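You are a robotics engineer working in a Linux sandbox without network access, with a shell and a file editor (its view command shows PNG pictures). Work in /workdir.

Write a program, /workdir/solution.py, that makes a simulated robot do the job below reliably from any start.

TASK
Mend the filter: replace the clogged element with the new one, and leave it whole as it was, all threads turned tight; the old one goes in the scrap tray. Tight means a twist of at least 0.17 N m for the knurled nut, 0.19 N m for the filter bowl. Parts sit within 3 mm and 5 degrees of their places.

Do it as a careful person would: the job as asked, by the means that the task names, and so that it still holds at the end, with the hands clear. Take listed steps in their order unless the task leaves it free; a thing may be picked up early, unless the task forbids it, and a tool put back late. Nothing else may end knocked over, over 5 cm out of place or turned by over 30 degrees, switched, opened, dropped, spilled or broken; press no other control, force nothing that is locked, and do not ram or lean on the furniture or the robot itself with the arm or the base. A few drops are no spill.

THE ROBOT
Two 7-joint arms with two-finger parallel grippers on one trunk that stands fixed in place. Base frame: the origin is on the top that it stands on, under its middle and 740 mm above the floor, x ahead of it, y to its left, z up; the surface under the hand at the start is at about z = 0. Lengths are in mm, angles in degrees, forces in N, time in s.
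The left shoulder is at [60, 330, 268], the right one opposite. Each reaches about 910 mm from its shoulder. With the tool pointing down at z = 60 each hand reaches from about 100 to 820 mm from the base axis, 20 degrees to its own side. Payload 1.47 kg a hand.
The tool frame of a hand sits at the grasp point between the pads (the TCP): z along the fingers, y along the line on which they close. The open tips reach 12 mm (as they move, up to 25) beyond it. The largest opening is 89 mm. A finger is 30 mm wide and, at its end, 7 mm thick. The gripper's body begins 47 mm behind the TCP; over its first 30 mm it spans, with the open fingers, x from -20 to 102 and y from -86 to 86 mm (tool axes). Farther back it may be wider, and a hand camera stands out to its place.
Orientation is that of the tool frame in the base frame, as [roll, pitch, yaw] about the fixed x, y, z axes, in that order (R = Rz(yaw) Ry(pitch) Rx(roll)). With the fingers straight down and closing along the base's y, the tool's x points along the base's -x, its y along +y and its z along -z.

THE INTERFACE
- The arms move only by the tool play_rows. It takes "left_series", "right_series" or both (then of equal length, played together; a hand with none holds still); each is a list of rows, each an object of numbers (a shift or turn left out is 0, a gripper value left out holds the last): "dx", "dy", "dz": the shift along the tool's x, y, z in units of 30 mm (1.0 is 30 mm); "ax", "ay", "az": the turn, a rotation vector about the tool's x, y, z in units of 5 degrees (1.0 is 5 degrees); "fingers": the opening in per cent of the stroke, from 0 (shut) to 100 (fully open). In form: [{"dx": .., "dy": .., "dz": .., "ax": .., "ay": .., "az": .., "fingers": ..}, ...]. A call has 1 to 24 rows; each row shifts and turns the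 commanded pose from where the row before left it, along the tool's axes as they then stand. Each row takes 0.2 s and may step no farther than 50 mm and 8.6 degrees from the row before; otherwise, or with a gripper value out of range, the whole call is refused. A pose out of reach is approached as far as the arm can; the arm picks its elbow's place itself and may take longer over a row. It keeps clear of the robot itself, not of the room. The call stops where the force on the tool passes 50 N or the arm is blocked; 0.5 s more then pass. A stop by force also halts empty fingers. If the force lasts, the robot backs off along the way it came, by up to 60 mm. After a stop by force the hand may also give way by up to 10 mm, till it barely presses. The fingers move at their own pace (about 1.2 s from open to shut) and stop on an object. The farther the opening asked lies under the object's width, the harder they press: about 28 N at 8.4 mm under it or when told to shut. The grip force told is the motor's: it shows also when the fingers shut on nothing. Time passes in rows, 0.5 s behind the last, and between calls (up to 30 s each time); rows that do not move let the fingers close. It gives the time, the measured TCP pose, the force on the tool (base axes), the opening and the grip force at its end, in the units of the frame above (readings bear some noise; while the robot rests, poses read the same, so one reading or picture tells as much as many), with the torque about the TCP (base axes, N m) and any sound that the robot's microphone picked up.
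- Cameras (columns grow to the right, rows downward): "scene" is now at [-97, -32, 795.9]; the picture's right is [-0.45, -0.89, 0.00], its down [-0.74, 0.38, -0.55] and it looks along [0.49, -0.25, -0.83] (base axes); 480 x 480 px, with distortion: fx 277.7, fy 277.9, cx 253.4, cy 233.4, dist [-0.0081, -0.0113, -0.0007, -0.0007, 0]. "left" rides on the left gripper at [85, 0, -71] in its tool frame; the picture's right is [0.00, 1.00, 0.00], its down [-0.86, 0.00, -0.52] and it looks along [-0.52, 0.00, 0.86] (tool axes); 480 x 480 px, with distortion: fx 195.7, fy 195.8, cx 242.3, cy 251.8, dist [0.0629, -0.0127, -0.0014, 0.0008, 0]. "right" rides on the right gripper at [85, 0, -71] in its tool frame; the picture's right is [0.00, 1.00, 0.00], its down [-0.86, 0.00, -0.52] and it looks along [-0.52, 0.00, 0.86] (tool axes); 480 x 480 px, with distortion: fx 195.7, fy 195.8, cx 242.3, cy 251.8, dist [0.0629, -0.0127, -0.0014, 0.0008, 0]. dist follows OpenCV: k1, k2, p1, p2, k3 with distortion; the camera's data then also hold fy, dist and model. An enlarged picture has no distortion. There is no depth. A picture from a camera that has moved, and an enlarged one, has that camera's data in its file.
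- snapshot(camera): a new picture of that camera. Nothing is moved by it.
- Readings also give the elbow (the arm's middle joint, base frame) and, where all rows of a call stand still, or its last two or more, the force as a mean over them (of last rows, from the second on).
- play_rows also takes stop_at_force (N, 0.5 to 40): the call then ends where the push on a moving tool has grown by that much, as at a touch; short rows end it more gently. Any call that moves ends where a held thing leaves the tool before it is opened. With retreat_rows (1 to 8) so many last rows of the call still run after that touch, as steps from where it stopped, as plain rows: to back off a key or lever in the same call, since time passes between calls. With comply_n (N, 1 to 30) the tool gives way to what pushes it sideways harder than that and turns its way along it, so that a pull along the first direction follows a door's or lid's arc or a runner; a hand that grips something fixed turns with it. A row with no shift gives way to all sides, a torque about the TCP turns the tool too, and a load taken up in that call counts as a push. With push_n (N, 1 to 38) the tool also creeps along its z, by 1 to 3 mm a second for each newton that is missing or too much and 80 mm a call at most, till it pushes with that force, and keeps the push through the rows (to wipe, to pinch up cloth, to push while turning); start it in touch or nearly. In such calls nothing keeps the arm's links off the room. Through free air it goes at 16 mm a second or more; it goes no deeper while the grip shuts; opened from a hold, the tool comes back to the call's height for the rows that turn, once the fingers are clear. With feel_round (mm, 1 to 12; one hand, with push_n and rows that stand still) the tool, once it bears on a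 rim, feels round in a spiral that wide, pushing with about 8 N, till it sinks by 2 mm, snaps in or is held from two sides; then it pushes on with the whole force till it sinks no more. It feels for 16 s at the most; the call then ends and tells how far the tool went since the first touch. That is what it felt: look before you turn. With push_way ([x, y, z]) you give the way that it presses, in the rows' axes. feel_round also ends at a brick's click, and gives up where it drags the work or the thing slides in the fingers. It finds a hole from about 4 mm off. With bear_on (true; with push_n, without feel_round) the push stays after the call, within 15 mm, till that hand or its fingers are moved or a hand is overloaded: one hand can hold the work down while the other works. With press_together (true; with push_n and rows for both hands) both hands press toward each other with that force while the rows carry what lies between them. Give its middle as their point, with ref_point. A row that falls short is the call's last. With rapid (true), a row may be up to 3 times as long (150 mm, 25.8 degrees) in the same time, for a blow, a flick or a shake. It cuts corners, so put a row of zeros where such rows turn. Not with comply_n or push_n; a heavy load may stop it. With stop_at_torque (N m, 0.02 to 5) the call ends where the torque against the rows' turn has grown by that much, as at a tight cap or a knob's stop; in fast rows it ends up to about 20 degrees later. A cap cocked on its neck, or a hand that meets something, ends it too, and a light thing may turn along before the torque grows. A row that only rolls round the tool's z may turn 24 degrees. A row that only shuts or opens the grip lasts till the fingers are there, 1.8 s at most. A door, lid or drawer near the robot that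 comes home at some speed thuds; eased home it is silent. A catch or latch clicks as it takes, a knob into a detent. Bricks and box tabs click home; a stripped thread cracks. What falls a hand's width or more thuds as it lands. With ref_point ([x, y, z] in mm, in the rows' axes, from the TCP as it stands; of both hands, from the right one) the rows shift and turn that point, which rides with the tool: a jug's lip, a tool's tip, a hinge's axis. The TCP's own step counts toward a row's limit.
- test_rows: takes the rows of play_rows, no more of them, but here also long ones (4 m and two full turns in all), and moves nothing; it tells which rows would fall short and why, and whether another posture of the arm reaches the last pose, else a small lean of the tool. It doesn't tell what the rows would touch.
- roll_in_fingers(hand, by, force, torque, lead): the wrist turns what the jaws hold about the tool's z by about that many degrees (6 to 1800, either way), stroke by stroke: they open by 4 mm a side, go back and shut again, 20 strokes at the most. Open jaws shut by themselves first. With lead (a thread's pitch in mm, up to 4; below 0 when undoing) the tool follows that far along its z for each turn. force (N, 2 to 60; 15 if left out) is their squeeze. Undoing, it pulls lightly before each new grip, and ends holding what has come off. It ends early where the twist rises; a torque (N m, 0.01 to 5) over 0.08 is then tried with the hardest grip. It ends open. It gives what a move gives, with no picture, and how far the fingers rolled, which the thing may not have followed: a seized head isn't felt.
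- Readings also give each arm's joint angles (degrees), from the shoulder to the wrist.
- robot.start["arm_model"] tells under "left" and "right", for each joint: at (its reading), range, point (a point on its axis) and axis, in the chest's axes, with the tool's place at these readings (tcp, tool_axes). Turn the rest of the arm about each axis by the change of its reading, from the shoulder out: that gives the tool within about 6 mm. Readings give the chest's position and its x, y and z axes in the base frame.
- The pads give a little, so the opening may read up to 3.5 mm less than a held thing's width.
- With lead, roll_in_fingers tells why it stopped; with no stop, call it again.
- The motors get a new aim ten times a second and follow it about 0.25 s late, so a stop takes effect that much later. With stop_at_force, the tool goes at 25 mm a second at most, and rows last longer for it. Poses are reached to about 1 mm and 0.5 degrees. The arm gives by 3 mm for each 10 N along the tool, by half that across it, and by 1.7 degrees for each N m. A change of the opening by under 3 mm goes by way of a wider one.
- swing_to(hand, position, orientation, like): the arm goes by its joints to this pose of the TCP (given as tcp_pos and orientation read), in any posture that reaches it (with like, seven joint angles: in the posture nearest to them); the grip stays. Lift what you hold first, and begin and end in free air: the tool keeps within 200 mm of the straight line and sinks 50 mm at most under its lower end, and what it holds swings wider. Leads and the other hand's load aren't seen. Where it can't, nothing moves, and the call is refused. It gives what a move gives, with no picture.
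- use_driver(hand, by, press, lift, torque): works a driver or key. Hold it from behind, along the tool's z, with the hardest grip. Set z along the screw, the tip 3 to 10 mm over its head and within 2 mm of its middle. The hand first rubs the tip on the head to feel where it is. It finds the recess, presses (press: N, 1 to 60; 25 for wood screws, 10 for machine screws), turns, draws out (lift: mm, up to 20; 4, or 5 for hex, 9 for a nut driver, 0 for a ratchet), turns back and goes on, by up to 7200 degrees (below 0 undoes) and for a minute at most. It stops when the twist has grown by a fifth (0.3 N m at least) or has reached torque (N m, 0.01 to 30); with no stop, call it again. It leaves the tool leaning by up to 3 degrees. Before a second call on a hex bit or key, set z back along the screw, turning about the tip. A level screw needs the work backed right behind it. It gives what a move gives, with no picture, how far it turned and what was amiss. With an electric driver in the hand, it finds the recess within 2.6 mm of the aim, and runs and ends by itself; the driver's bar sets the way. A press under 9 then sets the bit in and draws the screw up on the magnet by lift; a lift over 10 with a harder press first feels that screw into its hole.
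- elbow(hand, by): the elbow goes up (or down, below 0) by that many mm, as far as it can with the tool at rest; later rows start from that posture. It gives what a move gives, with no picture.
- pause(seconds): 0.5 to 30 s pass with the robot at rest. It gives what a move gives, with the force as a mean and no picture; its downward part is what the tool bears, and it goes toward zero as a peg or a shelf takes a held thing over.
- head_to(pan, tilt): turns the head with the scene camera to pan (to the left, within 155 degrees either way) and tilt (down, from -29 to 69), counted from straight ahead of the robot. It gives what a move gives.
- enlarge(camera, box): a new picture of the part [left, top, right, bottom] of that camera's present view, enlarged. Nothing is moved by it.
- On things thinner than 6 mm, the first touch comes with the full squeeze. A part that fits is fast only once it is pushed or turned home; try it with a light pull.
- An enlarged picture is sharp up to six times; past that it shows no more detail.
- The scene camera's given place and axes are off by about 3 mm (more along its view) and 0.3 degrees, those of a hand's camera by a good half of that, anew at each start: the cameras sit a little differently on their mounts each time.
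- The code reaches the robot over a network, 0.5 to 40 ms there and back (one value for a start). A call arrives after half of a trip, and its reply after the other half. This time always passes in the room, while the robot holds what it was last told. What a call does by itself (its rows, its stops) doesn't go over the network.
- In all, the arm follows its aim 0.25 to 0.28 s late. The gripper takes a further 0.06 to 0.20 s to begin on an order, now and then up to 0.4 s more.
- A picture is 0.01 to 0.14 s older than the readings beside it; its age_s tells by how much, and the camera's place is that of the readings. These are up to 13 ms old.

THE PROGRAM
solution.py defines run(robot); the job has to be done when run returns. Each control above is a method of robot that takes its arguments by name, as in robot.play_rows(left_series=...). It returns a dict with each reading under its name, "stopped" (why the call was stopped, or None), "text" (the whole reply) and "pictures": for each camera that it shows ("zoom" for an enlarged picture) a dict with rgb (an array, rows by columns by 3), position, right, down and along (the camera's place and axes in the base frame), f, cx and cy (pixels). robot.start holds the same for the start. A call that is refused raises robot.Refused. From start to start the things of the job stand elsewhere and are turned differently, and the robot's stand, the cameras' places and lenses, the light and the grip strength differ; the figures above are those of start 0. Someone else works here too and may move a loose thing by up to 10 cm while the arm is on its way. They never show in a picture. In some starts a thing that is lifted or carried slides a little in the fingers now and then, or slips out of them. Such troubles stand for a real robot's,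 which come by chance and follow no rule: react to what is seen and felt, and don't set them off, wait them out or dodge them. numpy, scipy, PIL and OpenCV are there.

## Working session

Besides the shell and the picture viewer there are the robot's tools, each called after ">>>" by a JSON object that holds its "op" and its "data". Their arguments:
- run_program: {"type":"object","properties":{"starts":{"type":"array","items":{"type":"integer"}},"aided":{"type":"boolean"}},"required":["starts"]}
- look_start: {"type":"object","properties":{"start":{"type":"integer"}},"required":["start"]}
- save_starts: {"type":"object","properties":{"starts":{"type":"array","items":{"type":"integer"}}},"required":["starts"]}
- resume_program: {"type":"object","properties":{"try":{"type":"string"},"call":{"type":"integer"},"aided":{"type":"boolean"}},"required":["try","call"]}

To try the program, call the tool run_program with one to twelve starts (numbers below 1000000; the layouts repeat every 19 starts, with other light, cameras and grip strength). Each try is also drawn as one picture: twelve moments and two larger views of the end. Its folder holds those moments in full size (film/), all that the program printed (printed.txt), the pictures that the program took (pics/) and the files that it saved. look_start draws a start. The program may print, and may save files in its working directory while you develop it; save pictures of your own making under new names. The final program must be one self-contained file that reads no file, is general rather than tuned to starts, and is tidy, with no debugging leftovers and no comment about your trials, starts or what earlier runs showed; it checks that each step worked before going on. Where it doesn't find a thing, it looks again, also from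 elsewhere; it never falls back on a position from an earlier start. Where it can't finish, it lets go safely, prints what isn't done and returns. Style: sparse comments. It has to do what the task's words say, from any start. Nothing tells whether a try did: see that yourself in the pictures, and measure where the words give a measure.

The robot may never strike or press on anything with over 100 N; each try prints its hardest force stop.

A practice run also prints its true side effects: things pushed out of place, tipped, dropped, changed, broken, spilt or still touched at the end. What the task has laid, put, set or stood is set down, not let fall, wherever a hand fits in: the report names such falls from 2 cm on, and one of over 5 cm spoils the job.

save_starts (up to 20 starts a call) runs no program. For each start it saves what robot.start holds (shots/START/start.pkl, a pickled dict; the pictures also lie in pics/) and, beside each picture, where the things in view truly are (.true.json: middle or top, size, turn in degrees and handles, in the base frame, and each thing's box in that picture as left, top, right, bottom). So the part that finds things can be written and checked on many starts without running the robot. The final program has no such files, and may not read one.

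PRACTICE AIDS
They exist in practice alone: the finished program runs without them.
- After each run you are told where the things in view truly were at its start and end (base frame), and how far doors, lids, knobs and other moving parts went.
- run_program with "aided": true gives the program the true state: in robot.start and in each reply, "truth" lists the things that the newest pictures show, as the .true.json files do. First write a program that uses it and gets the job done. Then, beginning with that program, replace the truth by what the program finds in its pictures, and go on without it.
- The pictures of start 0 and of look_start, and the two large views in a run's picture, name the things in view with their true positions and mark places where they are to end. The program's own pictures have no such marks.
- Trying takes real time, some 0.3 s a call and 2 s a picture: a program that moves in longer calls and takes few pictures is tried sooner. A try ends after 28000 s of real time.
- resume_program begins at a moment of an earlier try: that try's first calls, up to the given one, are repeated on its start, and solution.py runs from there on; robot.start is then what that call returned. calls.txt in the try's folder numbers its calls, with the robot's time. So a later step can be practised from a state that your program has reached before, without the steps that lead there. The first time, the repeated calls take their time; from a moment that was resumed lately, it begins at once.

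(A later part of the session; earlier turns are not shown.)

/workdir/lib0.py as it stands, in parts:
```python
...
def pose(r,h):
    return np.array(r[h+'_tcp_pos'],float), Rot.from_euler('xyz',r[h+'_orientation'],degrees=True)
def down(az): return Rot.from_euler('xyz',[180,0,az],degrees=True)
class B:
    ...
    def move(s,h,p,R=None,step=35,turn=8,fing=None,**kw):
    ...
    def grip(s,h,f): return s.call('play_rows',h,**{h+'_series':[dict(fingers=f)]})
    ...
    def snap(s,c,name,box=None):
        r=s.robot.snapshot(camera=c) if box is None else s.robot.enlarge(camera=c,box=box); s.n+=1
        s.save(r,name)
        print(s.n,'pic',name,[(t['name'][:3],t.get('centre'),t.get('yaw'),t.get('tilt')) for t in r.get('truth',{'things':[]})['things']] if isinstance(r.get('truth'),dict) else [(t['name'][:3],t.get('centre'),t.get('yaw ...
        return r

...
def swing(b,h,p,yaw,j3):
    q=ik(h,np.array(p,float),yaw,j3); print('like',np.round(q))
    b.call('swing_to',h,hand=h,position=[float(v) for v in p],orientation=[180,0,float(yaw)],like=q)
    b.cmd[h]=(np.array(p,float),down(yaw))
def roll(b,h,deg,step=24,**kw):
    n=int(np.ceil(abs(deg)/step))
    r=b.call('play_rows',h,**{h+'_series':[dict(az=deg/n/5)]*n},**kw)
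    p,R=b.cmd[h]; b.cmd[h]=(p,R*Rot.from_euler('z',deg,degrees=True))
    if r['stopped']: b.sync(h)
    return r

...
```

View /workdir/pics/m.png

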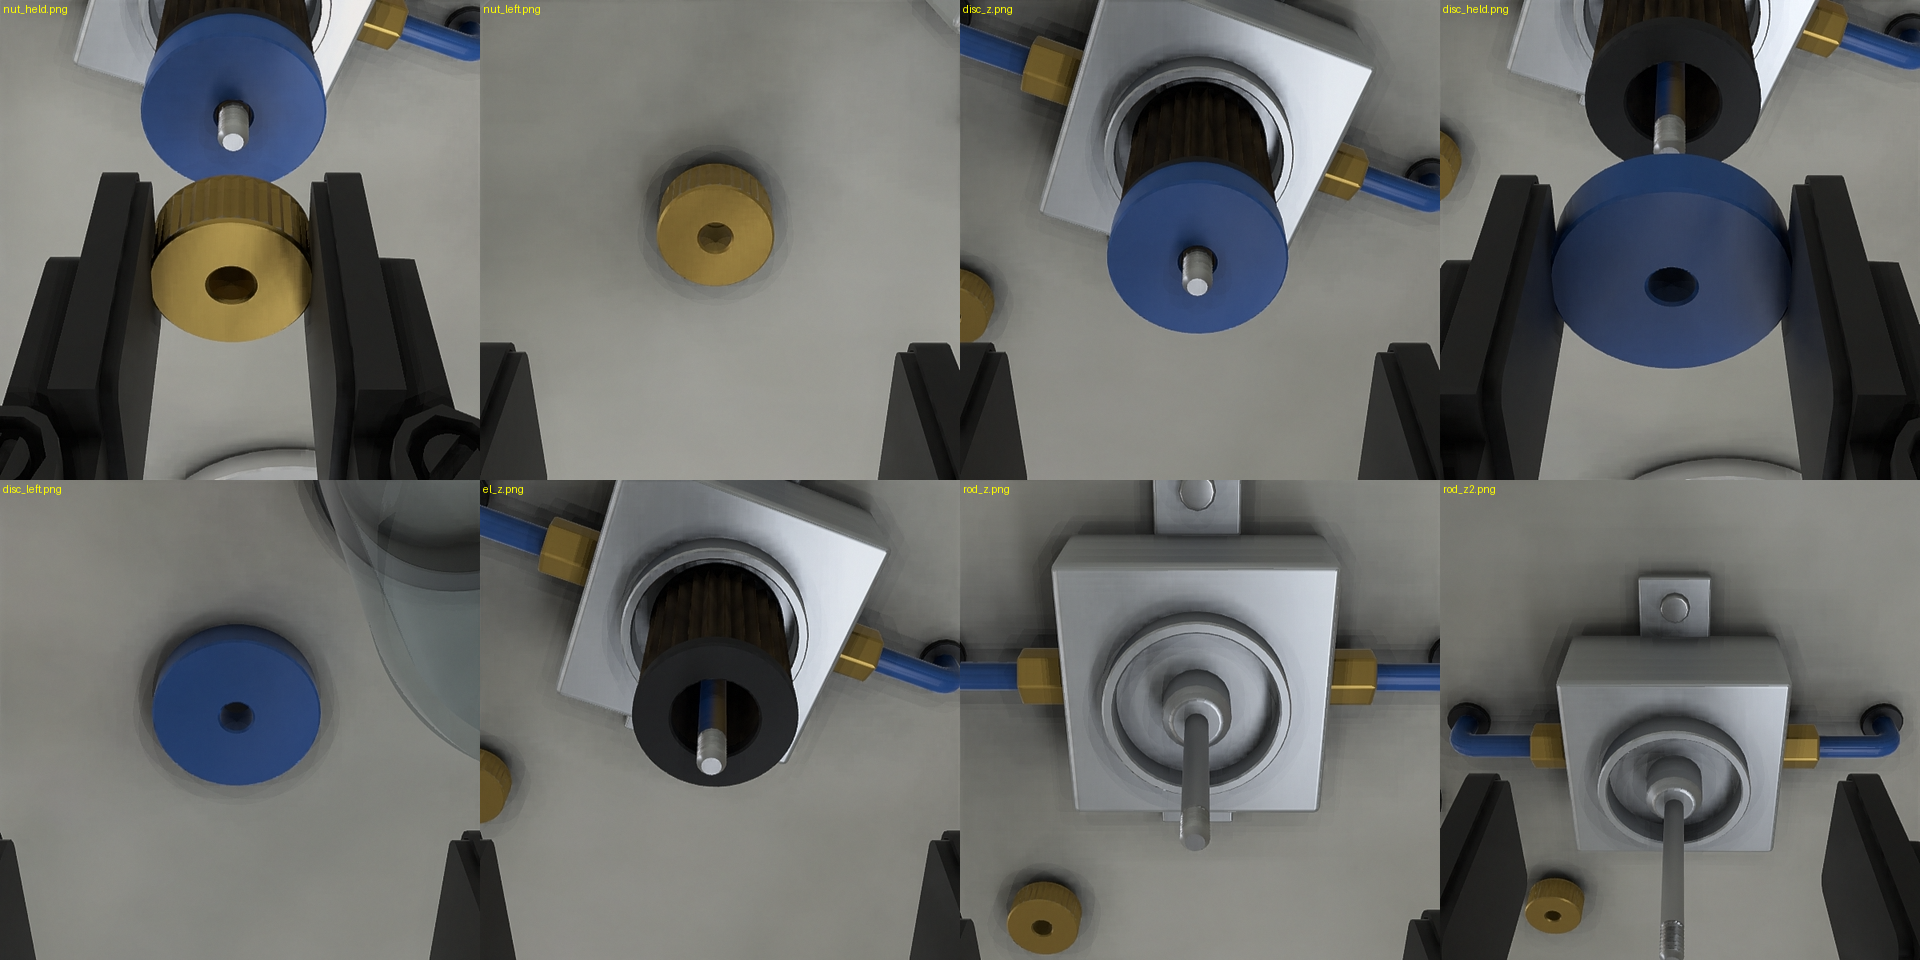

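```bash
cd /workdir; cat > exp.py <<'E'
def run(robot):
    b=B(robot); h='right'
    F=np.array([335,-205.])
    b.verbose=False
    def pick(xy,z,f,yaw):
        b.move(h,[*b.cmd[h][0][:2],175])
        b.move(h,[*xy,175],down(yaw),fing=f)
        b.move(h,[*xy,z+30]); b.move(h,[*xy,z],step=10)
        b.grip(h,0)
        b.move(h,[*xy,200],step=25)
        b.move(h,[*F,200],down(100))
    def put(z0,z1):
        b.move(h,[*F,z0]); b.verbose=True
        b.move(h,[*F,z1],step=4,stop_at_force=6); b.verbose=False
    pick([438,-54],48,80,130)
    put(160,78)
    b.grip(h,70); b.snap(h,'el_in')
    pick([229,-61],25.7,70,20)
    put(135,105)
    b.grip(h,70); b.snap(h,'disc_in')
    pick([240,-151],27,55,20)
    put(135,115)
    b.snap(h,'nut_on')
    z=b.r['right_tcp_pos'][2]
    for i in range(25):
        b.move(h,[*F,z-1.2])
        b.verbose=True
        r=roll(b,h,150,step=15,stop_at_torque=0.12)
        b.verbose=False
        z=r['right_tcp_pos'][2]
        if r['stopped']: break
        b.move(h,[*F,z])
        b.grip(h,42)
        roll(b,h,-150)
        b.grip(h,0)
    b.snap(h,'seated')
    b.verbose=True
    for i in range(5): roll(b,h,4)
    b.snap(h,'tight')
E
cat lib0.py exp.py > solution.py; tail -1 runs/009_start0/calls.txt
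```

```text
218 277.8 s enlarge
```

>>> {"op": "resume_program", "data": {"try": "runs/009_start0", "call": 218, "aided": true}}

```text
start 0: the program ran to its end; ended at 455 s after 125 calls; force stops 0; side effects: filter nut is still touched; picture: runs/010_start0/film.png
truly, at the start (base frame, mm): new element middle [438.0, -54.0, 25.0], turned 176.0 degrees; blue end disc middle [335.0, -205.0, 89.0], turned -90.0 degrees; knurled nut middle [335.0, -205.0, 101.0], turned -90.0 degrees; filter bowl middle [335.0, -205.0, 77.0], turned -90.0 degrees; clogged element middle [335.0, -205.0, 59.0], turned -90.0 degrees; scrap tray top [325.0, -395.0, 4.0], turned -90.0 degrees; scrap tray middle [325.0, -395.0, 15.0], turned -90.0 degrees; leaflet middle [596.0, -171.0, 133.0], turned -88.0 degrees; yellow plug middle [367.0, 199.0, 6.0], turned -180.0 degrees
truly, at the end (base frame, mm): new element middle [335.0, -205.0, 59.0], turned 147.0 degrees; blue end disc middle [335.0, -205.0, 88.0], turned -3.0 degrees; knurled nut middle [335.0, -205.0, 100.0], turned -75.0 degrees; filter bowl middle [300.0, -79.0, 43.0], turned -50.0 degrees; clogged element middle [326.0, -395.0, 29.0], turned -109.0 degrees; scrap tray top [325.0, -395.0, 4.0], turned -90.0 degrees; scrap tray middle [325.0, -395.0, 15.0], turned -90.0 degrees; leaflet middle [596.0, -171.0, 133.0], turned -88.0 degrees; yellow plug middle [367.0, 199.0, 6.0], turned -180.0 degrees; purple plug middle [296.0, 251.0, 7.0], turned -180.0 degrees; blue plug middle [331.0, 299.0, 7.0], turned -180.0 degrees; red plug middle [262.0, 281.0, 6.0], turned 180.0 degrees; green plug middle [227.0, 221.0, 6.0], turned 180.0 degrees
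, -50.0, 0), ('clo', [326.0, -395.0, 29.0], -109.0, 0)]
34 play_ 334.6 -204.4 125.7 / -179.8 -0.1 -50.0 F 1.0 1.8 0.6 T 0.04 -0.02 -0.01 o 23.8 27.9 | 
40 play_ 335.2 -205.3 125.7 / -180.0 0.1 -50.1 F 0.0 0.1 3.4 T 0.05 0.07 0.01 o 24.1 28.0 | 
46 play_ 334.6 -204.5 125.0 / 180.0 -0.1 -50.0 F 0.4 1.1 -0.2 T 0.01 0.04 0.03 o 24.0 27.6 | 
52 play_ 334.9 -205.1 124.9 / -179.8 -0.1 -50.4 F 3.3 -1.4 0.3 T 0.03 -0.01 0.02 o 24.1 27.8 | 
58 play_ 334.9 -205.2 125.0 / -179.8 -0.1 -50.4 F 2.4 -2.2 1.9 T -0.09 -0.11 0.01 o 24.0 28.2 | 
64 play_ 334.7 -204.9 124.6 / -179.9 -0.2 -49.9 F 0.1 1.1 0.9 T 0.0 -0.01 -0.04 o 24.0 27.8 | 
70 play_ 335.0 -205.0 124.2 / 180.0 -0.1 -50.0 F 0.1 -1.7 4.1 T 0.0 -0.02 -0.02 o 23.9 28.0 | 
76 play_ 335.1 -205.0 124.3 / -179.9 0.0 -49.9 F 0.2 1.0 3.9 T -0.03 0.0 -0.02 o 23.8 28.1 | 
82 play_ 334.9 -205.4 123.8 / -179.7 -0.2 -50.2 F 3.4 -1.6 1.5 T -0.01 0.05 0.02 o 24.0 28.2 | 
88 play_ 335.1 -205.2 123.9 / -179.8 -0.2 -50.3 F 2.1 -0.4 2.5 T -0.04 0.0 0.02 o 24.0 27.6 | 
94 play_ 334.8 -204.8 124.0 / -179.9 0.0 -50.1 F -0.2 -0.7 3.3 T 0.04 -0.01 -0.03 o 24.3 27.1 | 
100 play_ 334.8 -205.2 124.4 / -180.0 -0.1 -50.1 F -1.7 -1.6 6.0 T 0.01 -0.01 0.03 o 24.3 27.2 | 
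106 play_ 335.0 -205.2 124.1 / -179.9 -0.3 -50.3 F 2.3 -2.0 2.9 T -0.04 0.06 0.03 o 23.9 28.0 | 
112 play_ 335.1 -205.2 123.9 / -179.9 -0.2 -50.3 F 1.4 -1.8 3.0 T -0.03 0.02 0.01 o 24.1 28.0 | 
118 play_ 334.9 -205.1 123.9 / -180.0 -0.3 -14.3 F 0.1 0.9 0.5 T -0.04 -0.04 -0.1 o 24.1 28.3 | stopped in row 9 (right hand): the torque grew by the amount asked; th
119 pic seated [('new', [335.0, -205.0, 59.0], 147.0, 0), ('blu', [335.0, -205.0, 88.0], -3.0, 0), ('knu', [335.0, -205.0, 100.0], -59.0, 0), ('fil', [300.0, -79.0, 43.0], -50.0, 0), ('clo', [326.0, -395.0, 29.0], -109.0, 0)]
120 play_ 334.9 -205.1 123.9 / 180.0 -0.3 -17.9 F 0.4 0.4 -0.8 T 0.0 0.03 0.17 o 24.1 28.8 | 
121 play_ 334.9 -205.0 123.9 / -180.0 -0.3 -21.8 F 0.4 -0.5 -0.2 T -0.01 0.0 0.24 o 24.1 27.8 | 
122 play_ 334.8 -205.0 123.9 / -180.0 -0.3 -25.6 F -0.5 -0.7 0.5 T -0.01 0.01 0.27 o 24.1 27.9 | 
123 play_ 334.8 -205.0 123.9 / -180.0 -0.3 -29.8 F -0.2 -0.1 -0.2 T 0.01 -0.06 0.25 o 24.4 28.0 | 
124 play_ 334.8 -205.0 123.9 / -180.0 -0.3 -33.6 F -0.7 -0.9 0.1 T -0.03 0.01 0.32 o 24.4 28.3 | 
125 pic tight [('new', [335.0, -205.0, 59.0], 147.0, 0), ('blu', [335.0, -205.0, 88.0], -3.0, 0), ('knu', [335.0, -205.0, 100.0], -75.0, 0), ('fil', [300.0, -79.0, 43.0], -50.0, 0), ('clo', [326.0, -395.0, 29.0], -109.0, 0)]
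```

```bash
cd /workdir; cd $(ls -d runs/* | tail -1); cat printed.txt | cut -c1-210 | head -14
```

```text
9 play_ 335.0 -205.3 81.6 / 179.7 -0.1 99.8 F 0.3 -0.9 0.6 T -0.02 0.0 0.03 o 34.8 28.4 | stopped in row 21 (right hand): the force on the tool changed by as mu
11 pic el_in [('new', [335.0, -206.0, 59.0], 146.0, 0), ('blu', [229.0, -61.0, 5.0], -90.0, 0), ('knu', [241.0, -150.0, 8.0], -85.0, 0), ('fil', [300.0, -79.0, 43.0], -50.0, 0), ('clo', [326.0, -395.0, 29.0], -
20 play_ 334.1 -205.1 119.2 / 179.6 -0.1 99.7 F 0.4 0.4 -0.4 T -0.02 0.01 0.01 o 36.4 27.1 | stopped in row 6 (right hand): the force on the tool changed by as muc
22 pic disc_in [('new', [335.0, -205.0, 59.0], 147.0, 0), ('blu', [335.0, -205.0, 89.0], -3.0, 0), ('knu', [241.0, -150.0, 8.0], -85.0, 0), ('fil', [300.0, -79.0, 43.0], -50.0, 0), ('clo', [326.0, -395.0, 29.0]
31 play_ 335.1 -205.7 126.2 / 179.8 -0.1 99.9 F -0.5 0.0 0.9 T 0.0 0.04 0.04 o 23.8 27.7 | stopped in row 4 (right hand): the force on the tool changed by as muc
32 pic nut_on [('new', [335.0, -205.0, 59.0], 147.0, 0), ('blu', [335.0, -205.0, 89.0], -3.0, 0), ('knu', [335.0, -205.0, 107.0], -5.0, 0), ('fil', [300.0, -79.0, 43.0], -50.0, 0), ('clo', [326.0, -395.0, 29.0]
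34 play_ 334.6 -204.4 125.7 / -179.8 -0.1 -50.0 F 1.0 1.8 0.6 T 0.04 -0.02 -0.01 o 23.8 27.9 | 
40 play_ 335.2 -205.3 125.7 / -180.0 0.1 -50.1 F 0.0 0.1 3.4 T 0.05 0.07 0.01 o 24.1 28.0 | 
46 play_ 334.6 -204.5 125.0 / 180.0 -0.1 -50.0 F 0.4 1.1 -0.2 T 0.01 0.04 0.03 o 24.0 27.6 | 
52 play_ 334.9 -205.1 124.9 / -179.8 -0.1 -50.4 F 3.3 -1.4 0.3 T 0.03 -0.01 0.02 o 24.1 27.8 | 
58 play_ 334.9 -205.2 125.0 / -179.8 -0.1 -50.4 F 2.4 -2.2 1.9 T -0.09 -0.11 0.01 o 24.0 28.2 | 
64 play_ 334.7 -204.9 124.6 / -179.9 -0.2 -49.9 F 0.1 1.1 0.9 T 0.0 -0.01 -0.04 o 24.0 27.8 | 
70 play_ 335.0 -205.0 124.2 / 180.0 -0.1 -50.0 F 0.1 -1.7 4.1 T 0.0 -0.02 -0.02 o 23.9 28.0 | 
76 play_ 335.1 -205.0 124.3 / -179.9 0.0 -49.9 F 0.2 1.0 3.9 T -0.03 0.0 -0.02 o 23.8 28.1 | 
```

```bash
cd /workdir; cat > exp.py <<'E'
def run(robot):
    b=B(robot); h='right'
    F=np.array([335,-205.])
    b.verbose=False
    b.grip(h,42); b.move(h,[*F,120]); roll(b,h,-130); b.grip(h,0)
    def yaw(name):
        r=robot.snapshot(camera=h); return [(t['yaw'],t['centre'][2]) for t in r['truth'] if t['name']==name]
    out=[]
    for i in range(16):
        r=roll(b,h,8); out.append((r['right_wrist_torque'][2],*(yaw('knurled nut') if i%3==0 else [])))
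    print(out)
    b.grip(h,60)
    def pick(xy,z,f,yaw):
        b.move(h,[*b.cmd[h][0][:2],175])
        b.move(h,[*xy,175],down(yaw),fing=f)
        b.move(h,[*xy,z+30]); b.move(h,[*xy,z],step=10)
        b.grip(h,0)
        b.move(h,[*xy,200],step=25)
        b.move(h,[*F,200],down(100))
    pick([300,-79],70,100,20)
    b.move(h,[*F,185]); b.verbose=True
    b.move(h,[*F,100],step=4,stop_at_force=6); b.verbose=False
    print(yaw('filter bowl'))
    z=b.r['right_tcp_pos'][2]
    for i in range(12):
        b.move(h,[*F,z-1.0])
        b.verbose=True
        r=roll(b,h,150,step=15,stop_at_torque=0.15)
        b.verbose=False
        z-=0.83
        print(yaw('filter bowl'))
        if r['stopped']: break
        b.grip(h,75)
        roll(b,h,-150)
        b.grip(h,0)
    b.grip(h,75); b.move(h,[*F,z],down(100)); b.grip(h,0)
    out=[]
    for i in range(24):
        r=roll(b,h,6); out.append((r['right_wrist_torque'][2],*(yaw('filter bowl') if i%3==0 else [])))
    print(out)
E
cat lib0.py exp.py > solution.py; tail -1 runs/010_start0/calls.txt
```

```text
343 455.1 s snapshot
```

>>> {"op": "resume_program", "data": {"try": "runs/010_start0", "call": 342, "aided": true}}

```text
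start 0: the program ran to its end; ended at 574 s after 117 calls; force stops 1, the hardest at 50 N; side effects: filter bowl is still touched; picture: runs/011_start0/film.png
truly, at the start (base frame, mm): new element middle [438.0, -54.0, 25.0], turned 176.0 degrees; blue end disc middle [335.0, -205.0, 89.0], turned -90.0 degrees; knurled nut middle [335.0, -205.0, 101.0], turned -90.0 degrees; filter bowl middle [335.0, -205.0, 77.0], turned -90.0 degrees; clogged element middle [335.0, -205.0, 59.0], turned -90.0 degrees; scrap tray top [325.0, -395.0, 4.0], turned -90.0 degrees; scrap tray middle [325.0, -395.0, 15.0], turned -90.0 degrees; leaflet middle [596.0, -171.0, 133.0], turned -88.0 degrees; yellow plug middle [367.0, 199.0, 6.0], turned -180.0 degrees
truly, at the end (base frame, mm): new element middle [336.0, -205.0, 59.0], turned 146.0 degrees; blue end disc middle [335.0, -205.0, 88.0], turned -9.0 degrees; knurled nut middle [335.0, -205.0, 100.0], turned -82.0 degrees; filter bowl middle [335.0, -205.0, 77.0], turned 28.0 degrees; clogged element middle [326.0, -395.0, 29.0], turned -109.0 degrees; scrap tray top [325.0, -395.0, 4.0], turned -90.0 degrees; scrap tray middle [325.0, -395.0, 15.0], turned -90.0 degrees; leaflet middle [596.0, -171.0, 133.0], turned -88.0 degrees; yellow plug middle [367.0, 199.0, 6.0], turned -180.0 degrees; purple plug middle [296.0, 251.0, 7.0], turned -180.0 degrees; blue plug middle [331.0, 299.0, 7.0], turned -180.0 degrees; red plug middle [262.0, 281.0, 6.0], turned 180.0 degrees; green plug middle [227.0, 221.0, 6.0], turned 180.0 degrees
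[(0.24, (-74.0, 100.0)), (0.37,), (0.23,), (0.18, (-80.0, 100.0)), (0.12,), (0.41,), (0.16, (-81.0, 100.0)), (0.05,), (0.14,), (0.29, (-81.0, 100.0)), (0.22,), (0.13,), (0.24, (-81.0, 100.0)), (0.31,), (0.24,), (0.09, (-82.0, 100.0))]
30 play_ 334.7 -204.2 110.3 / 179.9 0.1 99.3 F -0.1 1.4 0.1 T -0.04 0.05 0.02 o 55.1 27.4 | stopped in row 21 (right hand): the force on the tool changed by as mu stops so far: 1, the hardest at 50 N
[(29.0, 83.0)]
32 play_ 335.5 -205.6 109.7 / 179.9 -0.1 -50.8 F 3.6 -1.4 -0.3 T -0.03 0.05 0.02 o 55.1 27.0 |  stops so far: 1, the hardest at 50 N
[(-121.0, 82.0)]
37 play_ 335.0 -204.8 108.7 / 179.9 -0.1 -50.5 F 0.0 0.4 0.6 T 0.01 0.01 0.0 o 54.7 27.1 |  stops so far: 1, the hardest at 50 N
[(89.0, 82.0)]
42 play_ 334.9 -204.9 108.0 / -179.9 0.1 -50.7 F 1.3 0.4 -0.3 T -0.01 0.0 0.02 o 55.0 27.3 |  stops so far: 1, the hardest at 50 N
[(-62.0, 81.0)]
47 play_ 335.2 -204.9 107.3 / 179.8 0.0 -50.6 F 0.0 0.1 0.7 T 0.0 0.0 0.04 o 54.8 26.6 |  stops so far: 1, the hardest at 50 N
[(148.0, 80.0)]
52 play_ 335.2 -205.4 106.1 / 180.0 -0.1 -50.8 F 0.1 1.3 -0.8 T 0.02 -0.02 -0.03 o 54.7 27.3 |  stops so far: 1, the hardest at 50 N
[(-3.0, 79.0)]
57 play_ 335.0 -204.8 105.3 / 179.9 0.0 -50.6 F 0.6 0.7 0.8 T 0.0 -0.02 0.01 o 54.9 26.8 |  stops so far: 1, the hardest at 50 N
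[(-153.0, 78.0)]
62 play_ 335.2 -205.1 105.0 / 179.9 0.0 -50.4 F 0.2 1.0 0.8 T 0.02 0.0 0.03 o 54.7 27.7 |  stops so far: 1, the hardest at 50 N
[(57.0, 77.0)]
67 play_ 334.9 -205.5 104.7 / 179.7 -0.1 85.4 F -1.3 -0.3 0.5 T 0.0 -0.02 -0.22 o 54.4 27.1 | stopped in row 3 (right hand): the torque grew by the amount asked; th stops so far: 1, the hardest at 50 N
[(43.0, 77.0)]
[(0.33, (37.0, 77.0)), (0.38,), (0.57,), (0.22, (28.0, 77.0)), (0.84,), (0.86,), (0.73, (28.0, 77.0)), (0.54,), (0.22,), (0.91, (28.0, 77.0)), (0.91,), (0.78,), (0.53, (28.0, 77.0)), (0.35,), (0.89,), (0.67, (28.0, 77.0)), (0.81,), (0.55,), (0.34, (28.0, 77.0)), (0.96,), (0.89,), (0.68, (28.0, 77.0)), (0.56,), (0.29,)]
```

```bash
cd /workdir; cd $(ls -d runs/* | tail -1); cat printed.txt | cut -c1-400 | head -8
```

```text
[(0.24, (-74.0, 100.0)), (0.37,), (0.23,), (0.18, (-80.0, 100.0)), (0.12,), (0.41,), (0.16, (-81.0, 100.0)), (0.05,), (0.14,), (0.29, (-81.0, 100.0)), (0.22,), (0.13,), (0.24, (-81.0, 100.0)), (0.31,), (0.24,), (0.09, (-82.0, 100.0))]
30 play_ 334.7 -204.2 110.3 / 179.9 0.1 99.3 F -0.1 1.4 0.1 T -0.04 0.05 0.02 o 55.1 27.4 | stopped in row 21 (right hand): the force on the tool changed by as mu stops so far: 1, the hardest at 50 N
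[(29.0, 83.0)]
32 play_ 335.5 -205.6 109.7 / 179.9 -0.1 -50.8 F 3.6 -1.4 -0.3 T -0.03 0.05 0.02 o 55.1 27.0 |  stops so far: 1, the hardest at 50 N
[(-121.0, 82.0)]
37 play_ 335.0 -204.8 108.7 / 179.9 -0.1 -50.5 F 0.0 0.4 0.6 T 0.01 0.01 0.0 o 54.7 27.1 |  stops so far: 1, the hardest at 50 N
[(89.0, 82.0)]
42 play_ 334.9 -204.9 108.0 / -179.9 0.1 -50.7 F 1.3 0.4 -0.3 T -0.01 0.0 0.02 o 55.0 27.3 |  stops so far: 1, the hardest at 50 N
```

```bash
cd /workdir; cat > exp.py <<'E'
def run(robot):
    b=B(robot); h='right'
    b.verbose=False
    import builtins
    def snap(c,name,box=None):
        r=robot.snapshot(camera=c) if box is None else robot.enlarge(camera=c,box=box)
        r['pose']=pose(b.r,h)[0],pose(b.r,h)[1].as_matrix()
        pickle.dump(r,open(name+'.pkl','wb')); return {t['name']:t for t in r['truth']}
    def st(n): print(n,b.r['right_tcp_pos'],np.round(b.r['right_joint angles']),b.r['right_elbow'])
    b.move('left',[400,320,430],down(-135))
    p=b.cmd[h][0]
    b.move(h,[330,-320,340],down(-160)); st('in')
    swing(b,h,[330,-290,330],-10,25); st('s1')
    T=snap(h,'s1')
    b.move(h,[300,-110,330],down(20)); st('s2')
    T.update(snap(h,'s2'))
    snap('scene','scene')
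    F=np.array(T['knurled nut']['centre'][:2]); E=np.array(T['new element']['centre'][:2])
    az=np.degrees(np.arctan2(F[1]+330,F[0]-60))
    b.move(h,[*F,300],down(az-25))
    snap(h,'fhigh',[182,130,302,250])
    for i,(dy,z) in enumerate(((-115,170),(-25,150),(65,170))):
        b.move(h,[*F,z],down(az+dy)); st('f%d'%i)
        snap(h,'f%d'%i,[182,200,302,320])
    b.move(h,[*F,220],down(az))
    az=np.degrees(np.arctan2(E[1]+330,E[0]-60)); r=np.hypot(E[1]+330,E[0]-60)
    u=np.array([np.cos(np.radians(az)),np.sin(np.radians(az))])
    H=E+u*max(0,260-r)
    b.move(h,[*H,220],down(az-(90 if r>400 else 0))); st('e')
    snap(h,'e')
    for lean in (0,10,20,30,40):
        R=down(az)*Rot.from_euler('y',-lean,degrees=True)
        c=b.cmd[h]
        rows=b.rows(h,[*E,150],R,step=60,turn=15); b.cmd[h]=(np.array([*E,150.]),R)
        rows+=b.rows(h,[*E,50],R,step=30); b.cmd[h]=c
        t=robot.test_rows(right_series=rows)
        print(round(r),lean,np.round(R.apply([0,0,1])[:2]@u,2),t['text'].replace('\n',' ')[:150])
        if r>300: break
E
cat lib0.py exp.py > solution.py
```

```text
(no output)
```

>>> {"op": "run_program", "data": {"starts": [1,11,16], "aided": true}}

```text
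start 1: the program ran to its end; ended at 25 s after 23 calls; force stops 0; side effects: none; picture: runs/012_start1/film.png
truly, at the start (base frame, mm): new element middle [114.0, -228.0, 25.0], turned 170.0 degrees; blue end disc middle [285.0, -155.0, 89.0], turned -90.0 degrees; knurled nut middle [285.0, -155.0, 101.0], turned -90.0 degrees; filter bowl middle [285.0, -155.0, 77.0], turned -90.0 degrees; clogged element middle [285.0, -155.0, 59.0], turned -90.0 degrees; scrap tray top [275.0, -345.0, 4.0], turned -90.0 degrees; leaflet middle [469.0, -246.0, 133.0], turned -98.0 degrees; scrap tray middle [275.0, -345.0, 15.0], turned -90.0 degrees
truly, at the end (base frame, mm): new element middle [114.0, -228.0, 25.0], turned 170.0 degrees; blue end disc middle [285.0, -155.0, 89.0], turned -90.0 degrees; knurled nut middle [285.0, -155.0, 101.0], turned -90.0 degrees; filter bowl middle [285.0, -155.0, 77.0], turned -90.0 degrees; clogged element middle [285.0, -155.0, 59.0], turned -90.0 degrees; scrap tray top [275.0, -345.0, 4.0], turned -90.0 degrees; scrap tray middle [275.0, -345.0, 15.0], turned -90.0 degrees; leaflet middle [469.0, -246.0, 133.0], turned -98.0 degrees; green plug middle [177.0, 271.0, 6.0], turned 180.0 degrees; wiring chart middle [574.0, 515.0, 133.0], turned -90.0 degrees; yellow plug middle [317.0, 249.0, 6.0], turned -180.0 degrees; blue plug middle [281.0, 349.0, 7.0], turned -180.0 degrees; purple plug middle [246.0, 301.0, 7.0], turned -180.0 degrees
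in [327.1, -321.1, 338.3] [-54. -54.  32. 132.  26.  97. 130.] [-40.8, -144.2, 476.8]
like [-31. -47.  25. 134.  18.  90.  -3.]
s1 [329.7, -290.6, 330.0] [-33. -47.  26. 134.  19.  90.  -4.] [-79.8, -212.1, 500.3]
s2 [300.6, -110.5, 331.2] [-19. -45.  41. 126.  28.  91.  -7.] [-98.6, -238.5, 503.9]
f0 [286.8, -155.6, 171.1] [-34. -72.  58. 152.  54.  88.  67.] [-136.6, -141.6, 385.0]
f1 [283.7, -155.0, 150.1] [-21. -55.  55. 156.  46.  70. -13.] [-131.1, -209.8, 460.6]
f2 [285.4, -155.5, 170.0] [ -3. -43.  39. 156.  29.  63. -90.] [-106.9, -287.7, 510.8]
e [182.5, -101.5, 220.4] [  2. -65.  44. 151.  39.  87. -41.] [-191.8, -302.8, 423.6]
115 0 0.0 right hand would fall short: row 3, 4, 5, 6, 7 (row 3: the arm would meet the robot's body; short by 18.0 mm and 0.0 degrees; no clear posture reaches
115 10 -0.17 right hand would fall short: row 7 (row 7: joint 2, 4 at its end (1 is at the shoulder); short by 7.0 mm and 0.0 degrees; another posture of the arm r
115 20 -0.34 every row is in reach
115 30 -0.5 every row is in reach
115 40 -0.64 every row is in reach

start 11: the program ran to its end; ended at 23 s after 23 calls; force stops 0; side effects: none; picture: runs/012_start11/film.png
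truly, at the start (base frame, mm): new element middle [173.0, -205.0, 25.0], turned 127.0 degrees; blue end disc middle [285.0, -105.0, 89.0], turned -90.0 degrees; knurled nut middle [285.0, -105.0, 101.0], turned -90.0 degrees; filter bowl middle [285.0, -105.0, 77.0], turned -90.0 degrees; clogged element middle [285.0, -105.0, 59.0], turned -90.0 degrees; scrap tray top [275.0, -295.0, 4.0], turned -90.0 degrees; leaflet middle [522.0, -10.0, 133.0], turned -75.0 degrees; scrap tray middle [275.0, -295.0, 15.0], turned -90.0 degrees
truly, at the end (base frame, mm): new element middle [173.0, -205.0, 25.0], turned 127.0 degrees; blue end disc middle [285.0, -105.0, 89.0], turned -90.0 degrees; knurled nut middle [285.0, -105.0, 101.0], turned -90.0 degrees; filter bowl middle [285.0, -105.0, 77.0], turned -90.0 degrees; clogged element middle [285.0, -105.0, 59.0], turned -90.0 degrees; scrap tray top [275.0, -295.0, 4.0], turned -90.0 degrees; scrap tray middle [275.0, -295.0, 15.0], turned -90.0 degrees; leaflet middle [522.0, -10.0, 133.0], turned -75.0 degrees; yellow plug middle [317.0, 299.0, 6.0], turned -180.0 degrees; blue plug middle [281.0, 399.0, 7.0], turned -180.0 degrees; purple plug middle [246.0, 351.0, 7.0], turned -180.0 degrees
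in [332.0, -318.5, 340.0] [-54. -53.  33. 131.  26.  97. 130.] [-40.5, -143.5, 480.0]
like [-31. -47.  25. 134.  18.  90.  -3.]
s1 [329.6, -289.8, 329.4] [-33. -47.  26. 134.  19.  90.  -4.] [-81.0, -214.4, 502.5]
s2 [301.3, -108.0, 329.6] [-20. -45.  42. 126.  28.  91.  -7.] [-97.1, -237.3, 502.2]
f0 [284.5, -105.8, 170.2] [-32. -68.  63. 146.  56.  86.  68.] [-135.9, -151.3, 403.5]
f1 [285.9, -103.8, 150.4] [-21. -49.  61. 150.  46.  68. -12.] [-115.8, -215.4, 479.0]
f2 [285.2, -104.5, 169.6] [ -5. -37.  47. 150.  30.  61. -90.] [-82.4, -279.1, 524.2]
e [234.5, -136.4, 221.0] [ -8. -62.  42. 151.  36.  84. -37.] [-171.6, -262.5, 445.1]
169 0 -0.0 every row is in reach
169 10 -0.17 every row is in reach
169 20 -0.34 every row is in reach
169 30 -0.5 every row is in reach
169 40 -0.64 every row is in reach

start 16: the program ran to its end; ended at 23 s after 19 calls; force stops 0; side effects: none; picture: runs/012_start16/film.png
truly, at the start (base frame, mm): new element middle [240.0, -38.0, 25.0], turned -85.0 degrees; blue end disc middle [285.0, -155.0, 89.0], turned -90.0 degrees; knurled nut middle [285.0, -155.0, 101.0], turned -90.0 degrees; filter bowl middle [285.0, -155.0, 77.0], turned -90.0 degrees; clogged element middle [285.0, -155.0, 59.0], turned -90.0 degrees; scrap tray top [275.0, -345.0, 4.0], turned -90.0 degrees; leaflet middle [529.0, -76.0, 133.0], turned -94.0 degrees; scrap tray middle [275.0, -345.0, 15.0], turned -90.0 degrees
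truly, at the end (base frame, mm): new element middle [240.0, -38.0, 25.0], turned -85.0 degrees; blue end disc middle [285.0, -155.0, 89.0], turned -90.0 degrees; knurled nut middle [285.0, -155.0, 101.0], turned -90.0 degrees; filter bowl middle [285.0, -155.0, 77.0], turned -90.0 degrees; clogged element middle [285.0, -155.0, 59.0], turned -90.0 degrees; scrap tray top [275.0, -345.0, 4.0], turned -90.0 degrees; leaflet middle [529.0, -76.0, 133.0], turned -94.0 degrees; yellow plug middle [317.0, 249.0, 6.0], turned -180.0 degrees; scrap tray middle [275.0, -345.0, 15.0], turned -90.0 degrees; green plug middle [177.0, 271.0, 6.0], turned 180.0 degrees; purple plug middle [246.0, 301.0, 7.0], turned -180.0 degrees; red plug middle [212.0, 331.0, 6.0], turned 180.0 degrees; wiring chart middle [574.0, 515.0, 133.0], turned -90.0 degrees; blue plug middle [281.0, 349.0, 7.0], turned -180.0 degrees
in [329.7, -319.6, 340.9] [-44. -49.  28. 132.  21.  94. 136.] [-59.3, -178.7, 494.1]
like [-31. -47.  25. 134.  18.  90.  -3.]
s1 [330.4, -289.6, 329.9] [-33. -47.  26. 134.  19.  90.  -4.] [-80.0, -209.2, 504.6]
s2 [300.5, -110.0, 329.9] [-19. -45.  41. 126.  28.  91.  -7.] [-99.5, -239.6, 502.4]
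f0 [285.4, -155.5, 170.0] [-34. -72.  58. 152.  54.  88.  67.] [-139.2, -141.1, 382.9]
f1 [285.6, -154.8, 149.4] [-21. -54.  56. 156.  45.  70. -13.] [-129.4, -212.0, 465.0]
f2 [284.7, -154.9, 170.5] [ -3. -43.  38. 156.  28.  63. -90.] [-106.1, -289.5, 511.8]
e [239.5, -36.7, 221.4] [-12. -50.  56. 138.  40.  78. -36.] [-130.1, -243.4, 478.0]
343 0 0.0 every row is in reach
```

```bash
cd /workdir; ls runs | tail -3
```

```text
012_start1
012_start11
012_start16
```

```bash
cd /workdir; python3 - <<'E'
s=open('exp.py').read()
s=s.replace("def st(n): print(","def st(n): pass #print(").replace("        print(round(r),lean","        if 'every' in t['text']: print(round(r),lean); break\n        #print(round(r),lean")
s=s.replace("    T=snap(h,'s1')","    T=snap(h,'s1')").replace("b.move(h,[*F,300],down(az-25))","swing(b,h,[*F,300],az-25,25)")
open('exp.py','w').write(s)
E
cat lib0.py exp.py | sed "s/; print('like',np.round(q))//" > solution.py
```

```text
(no output)
```

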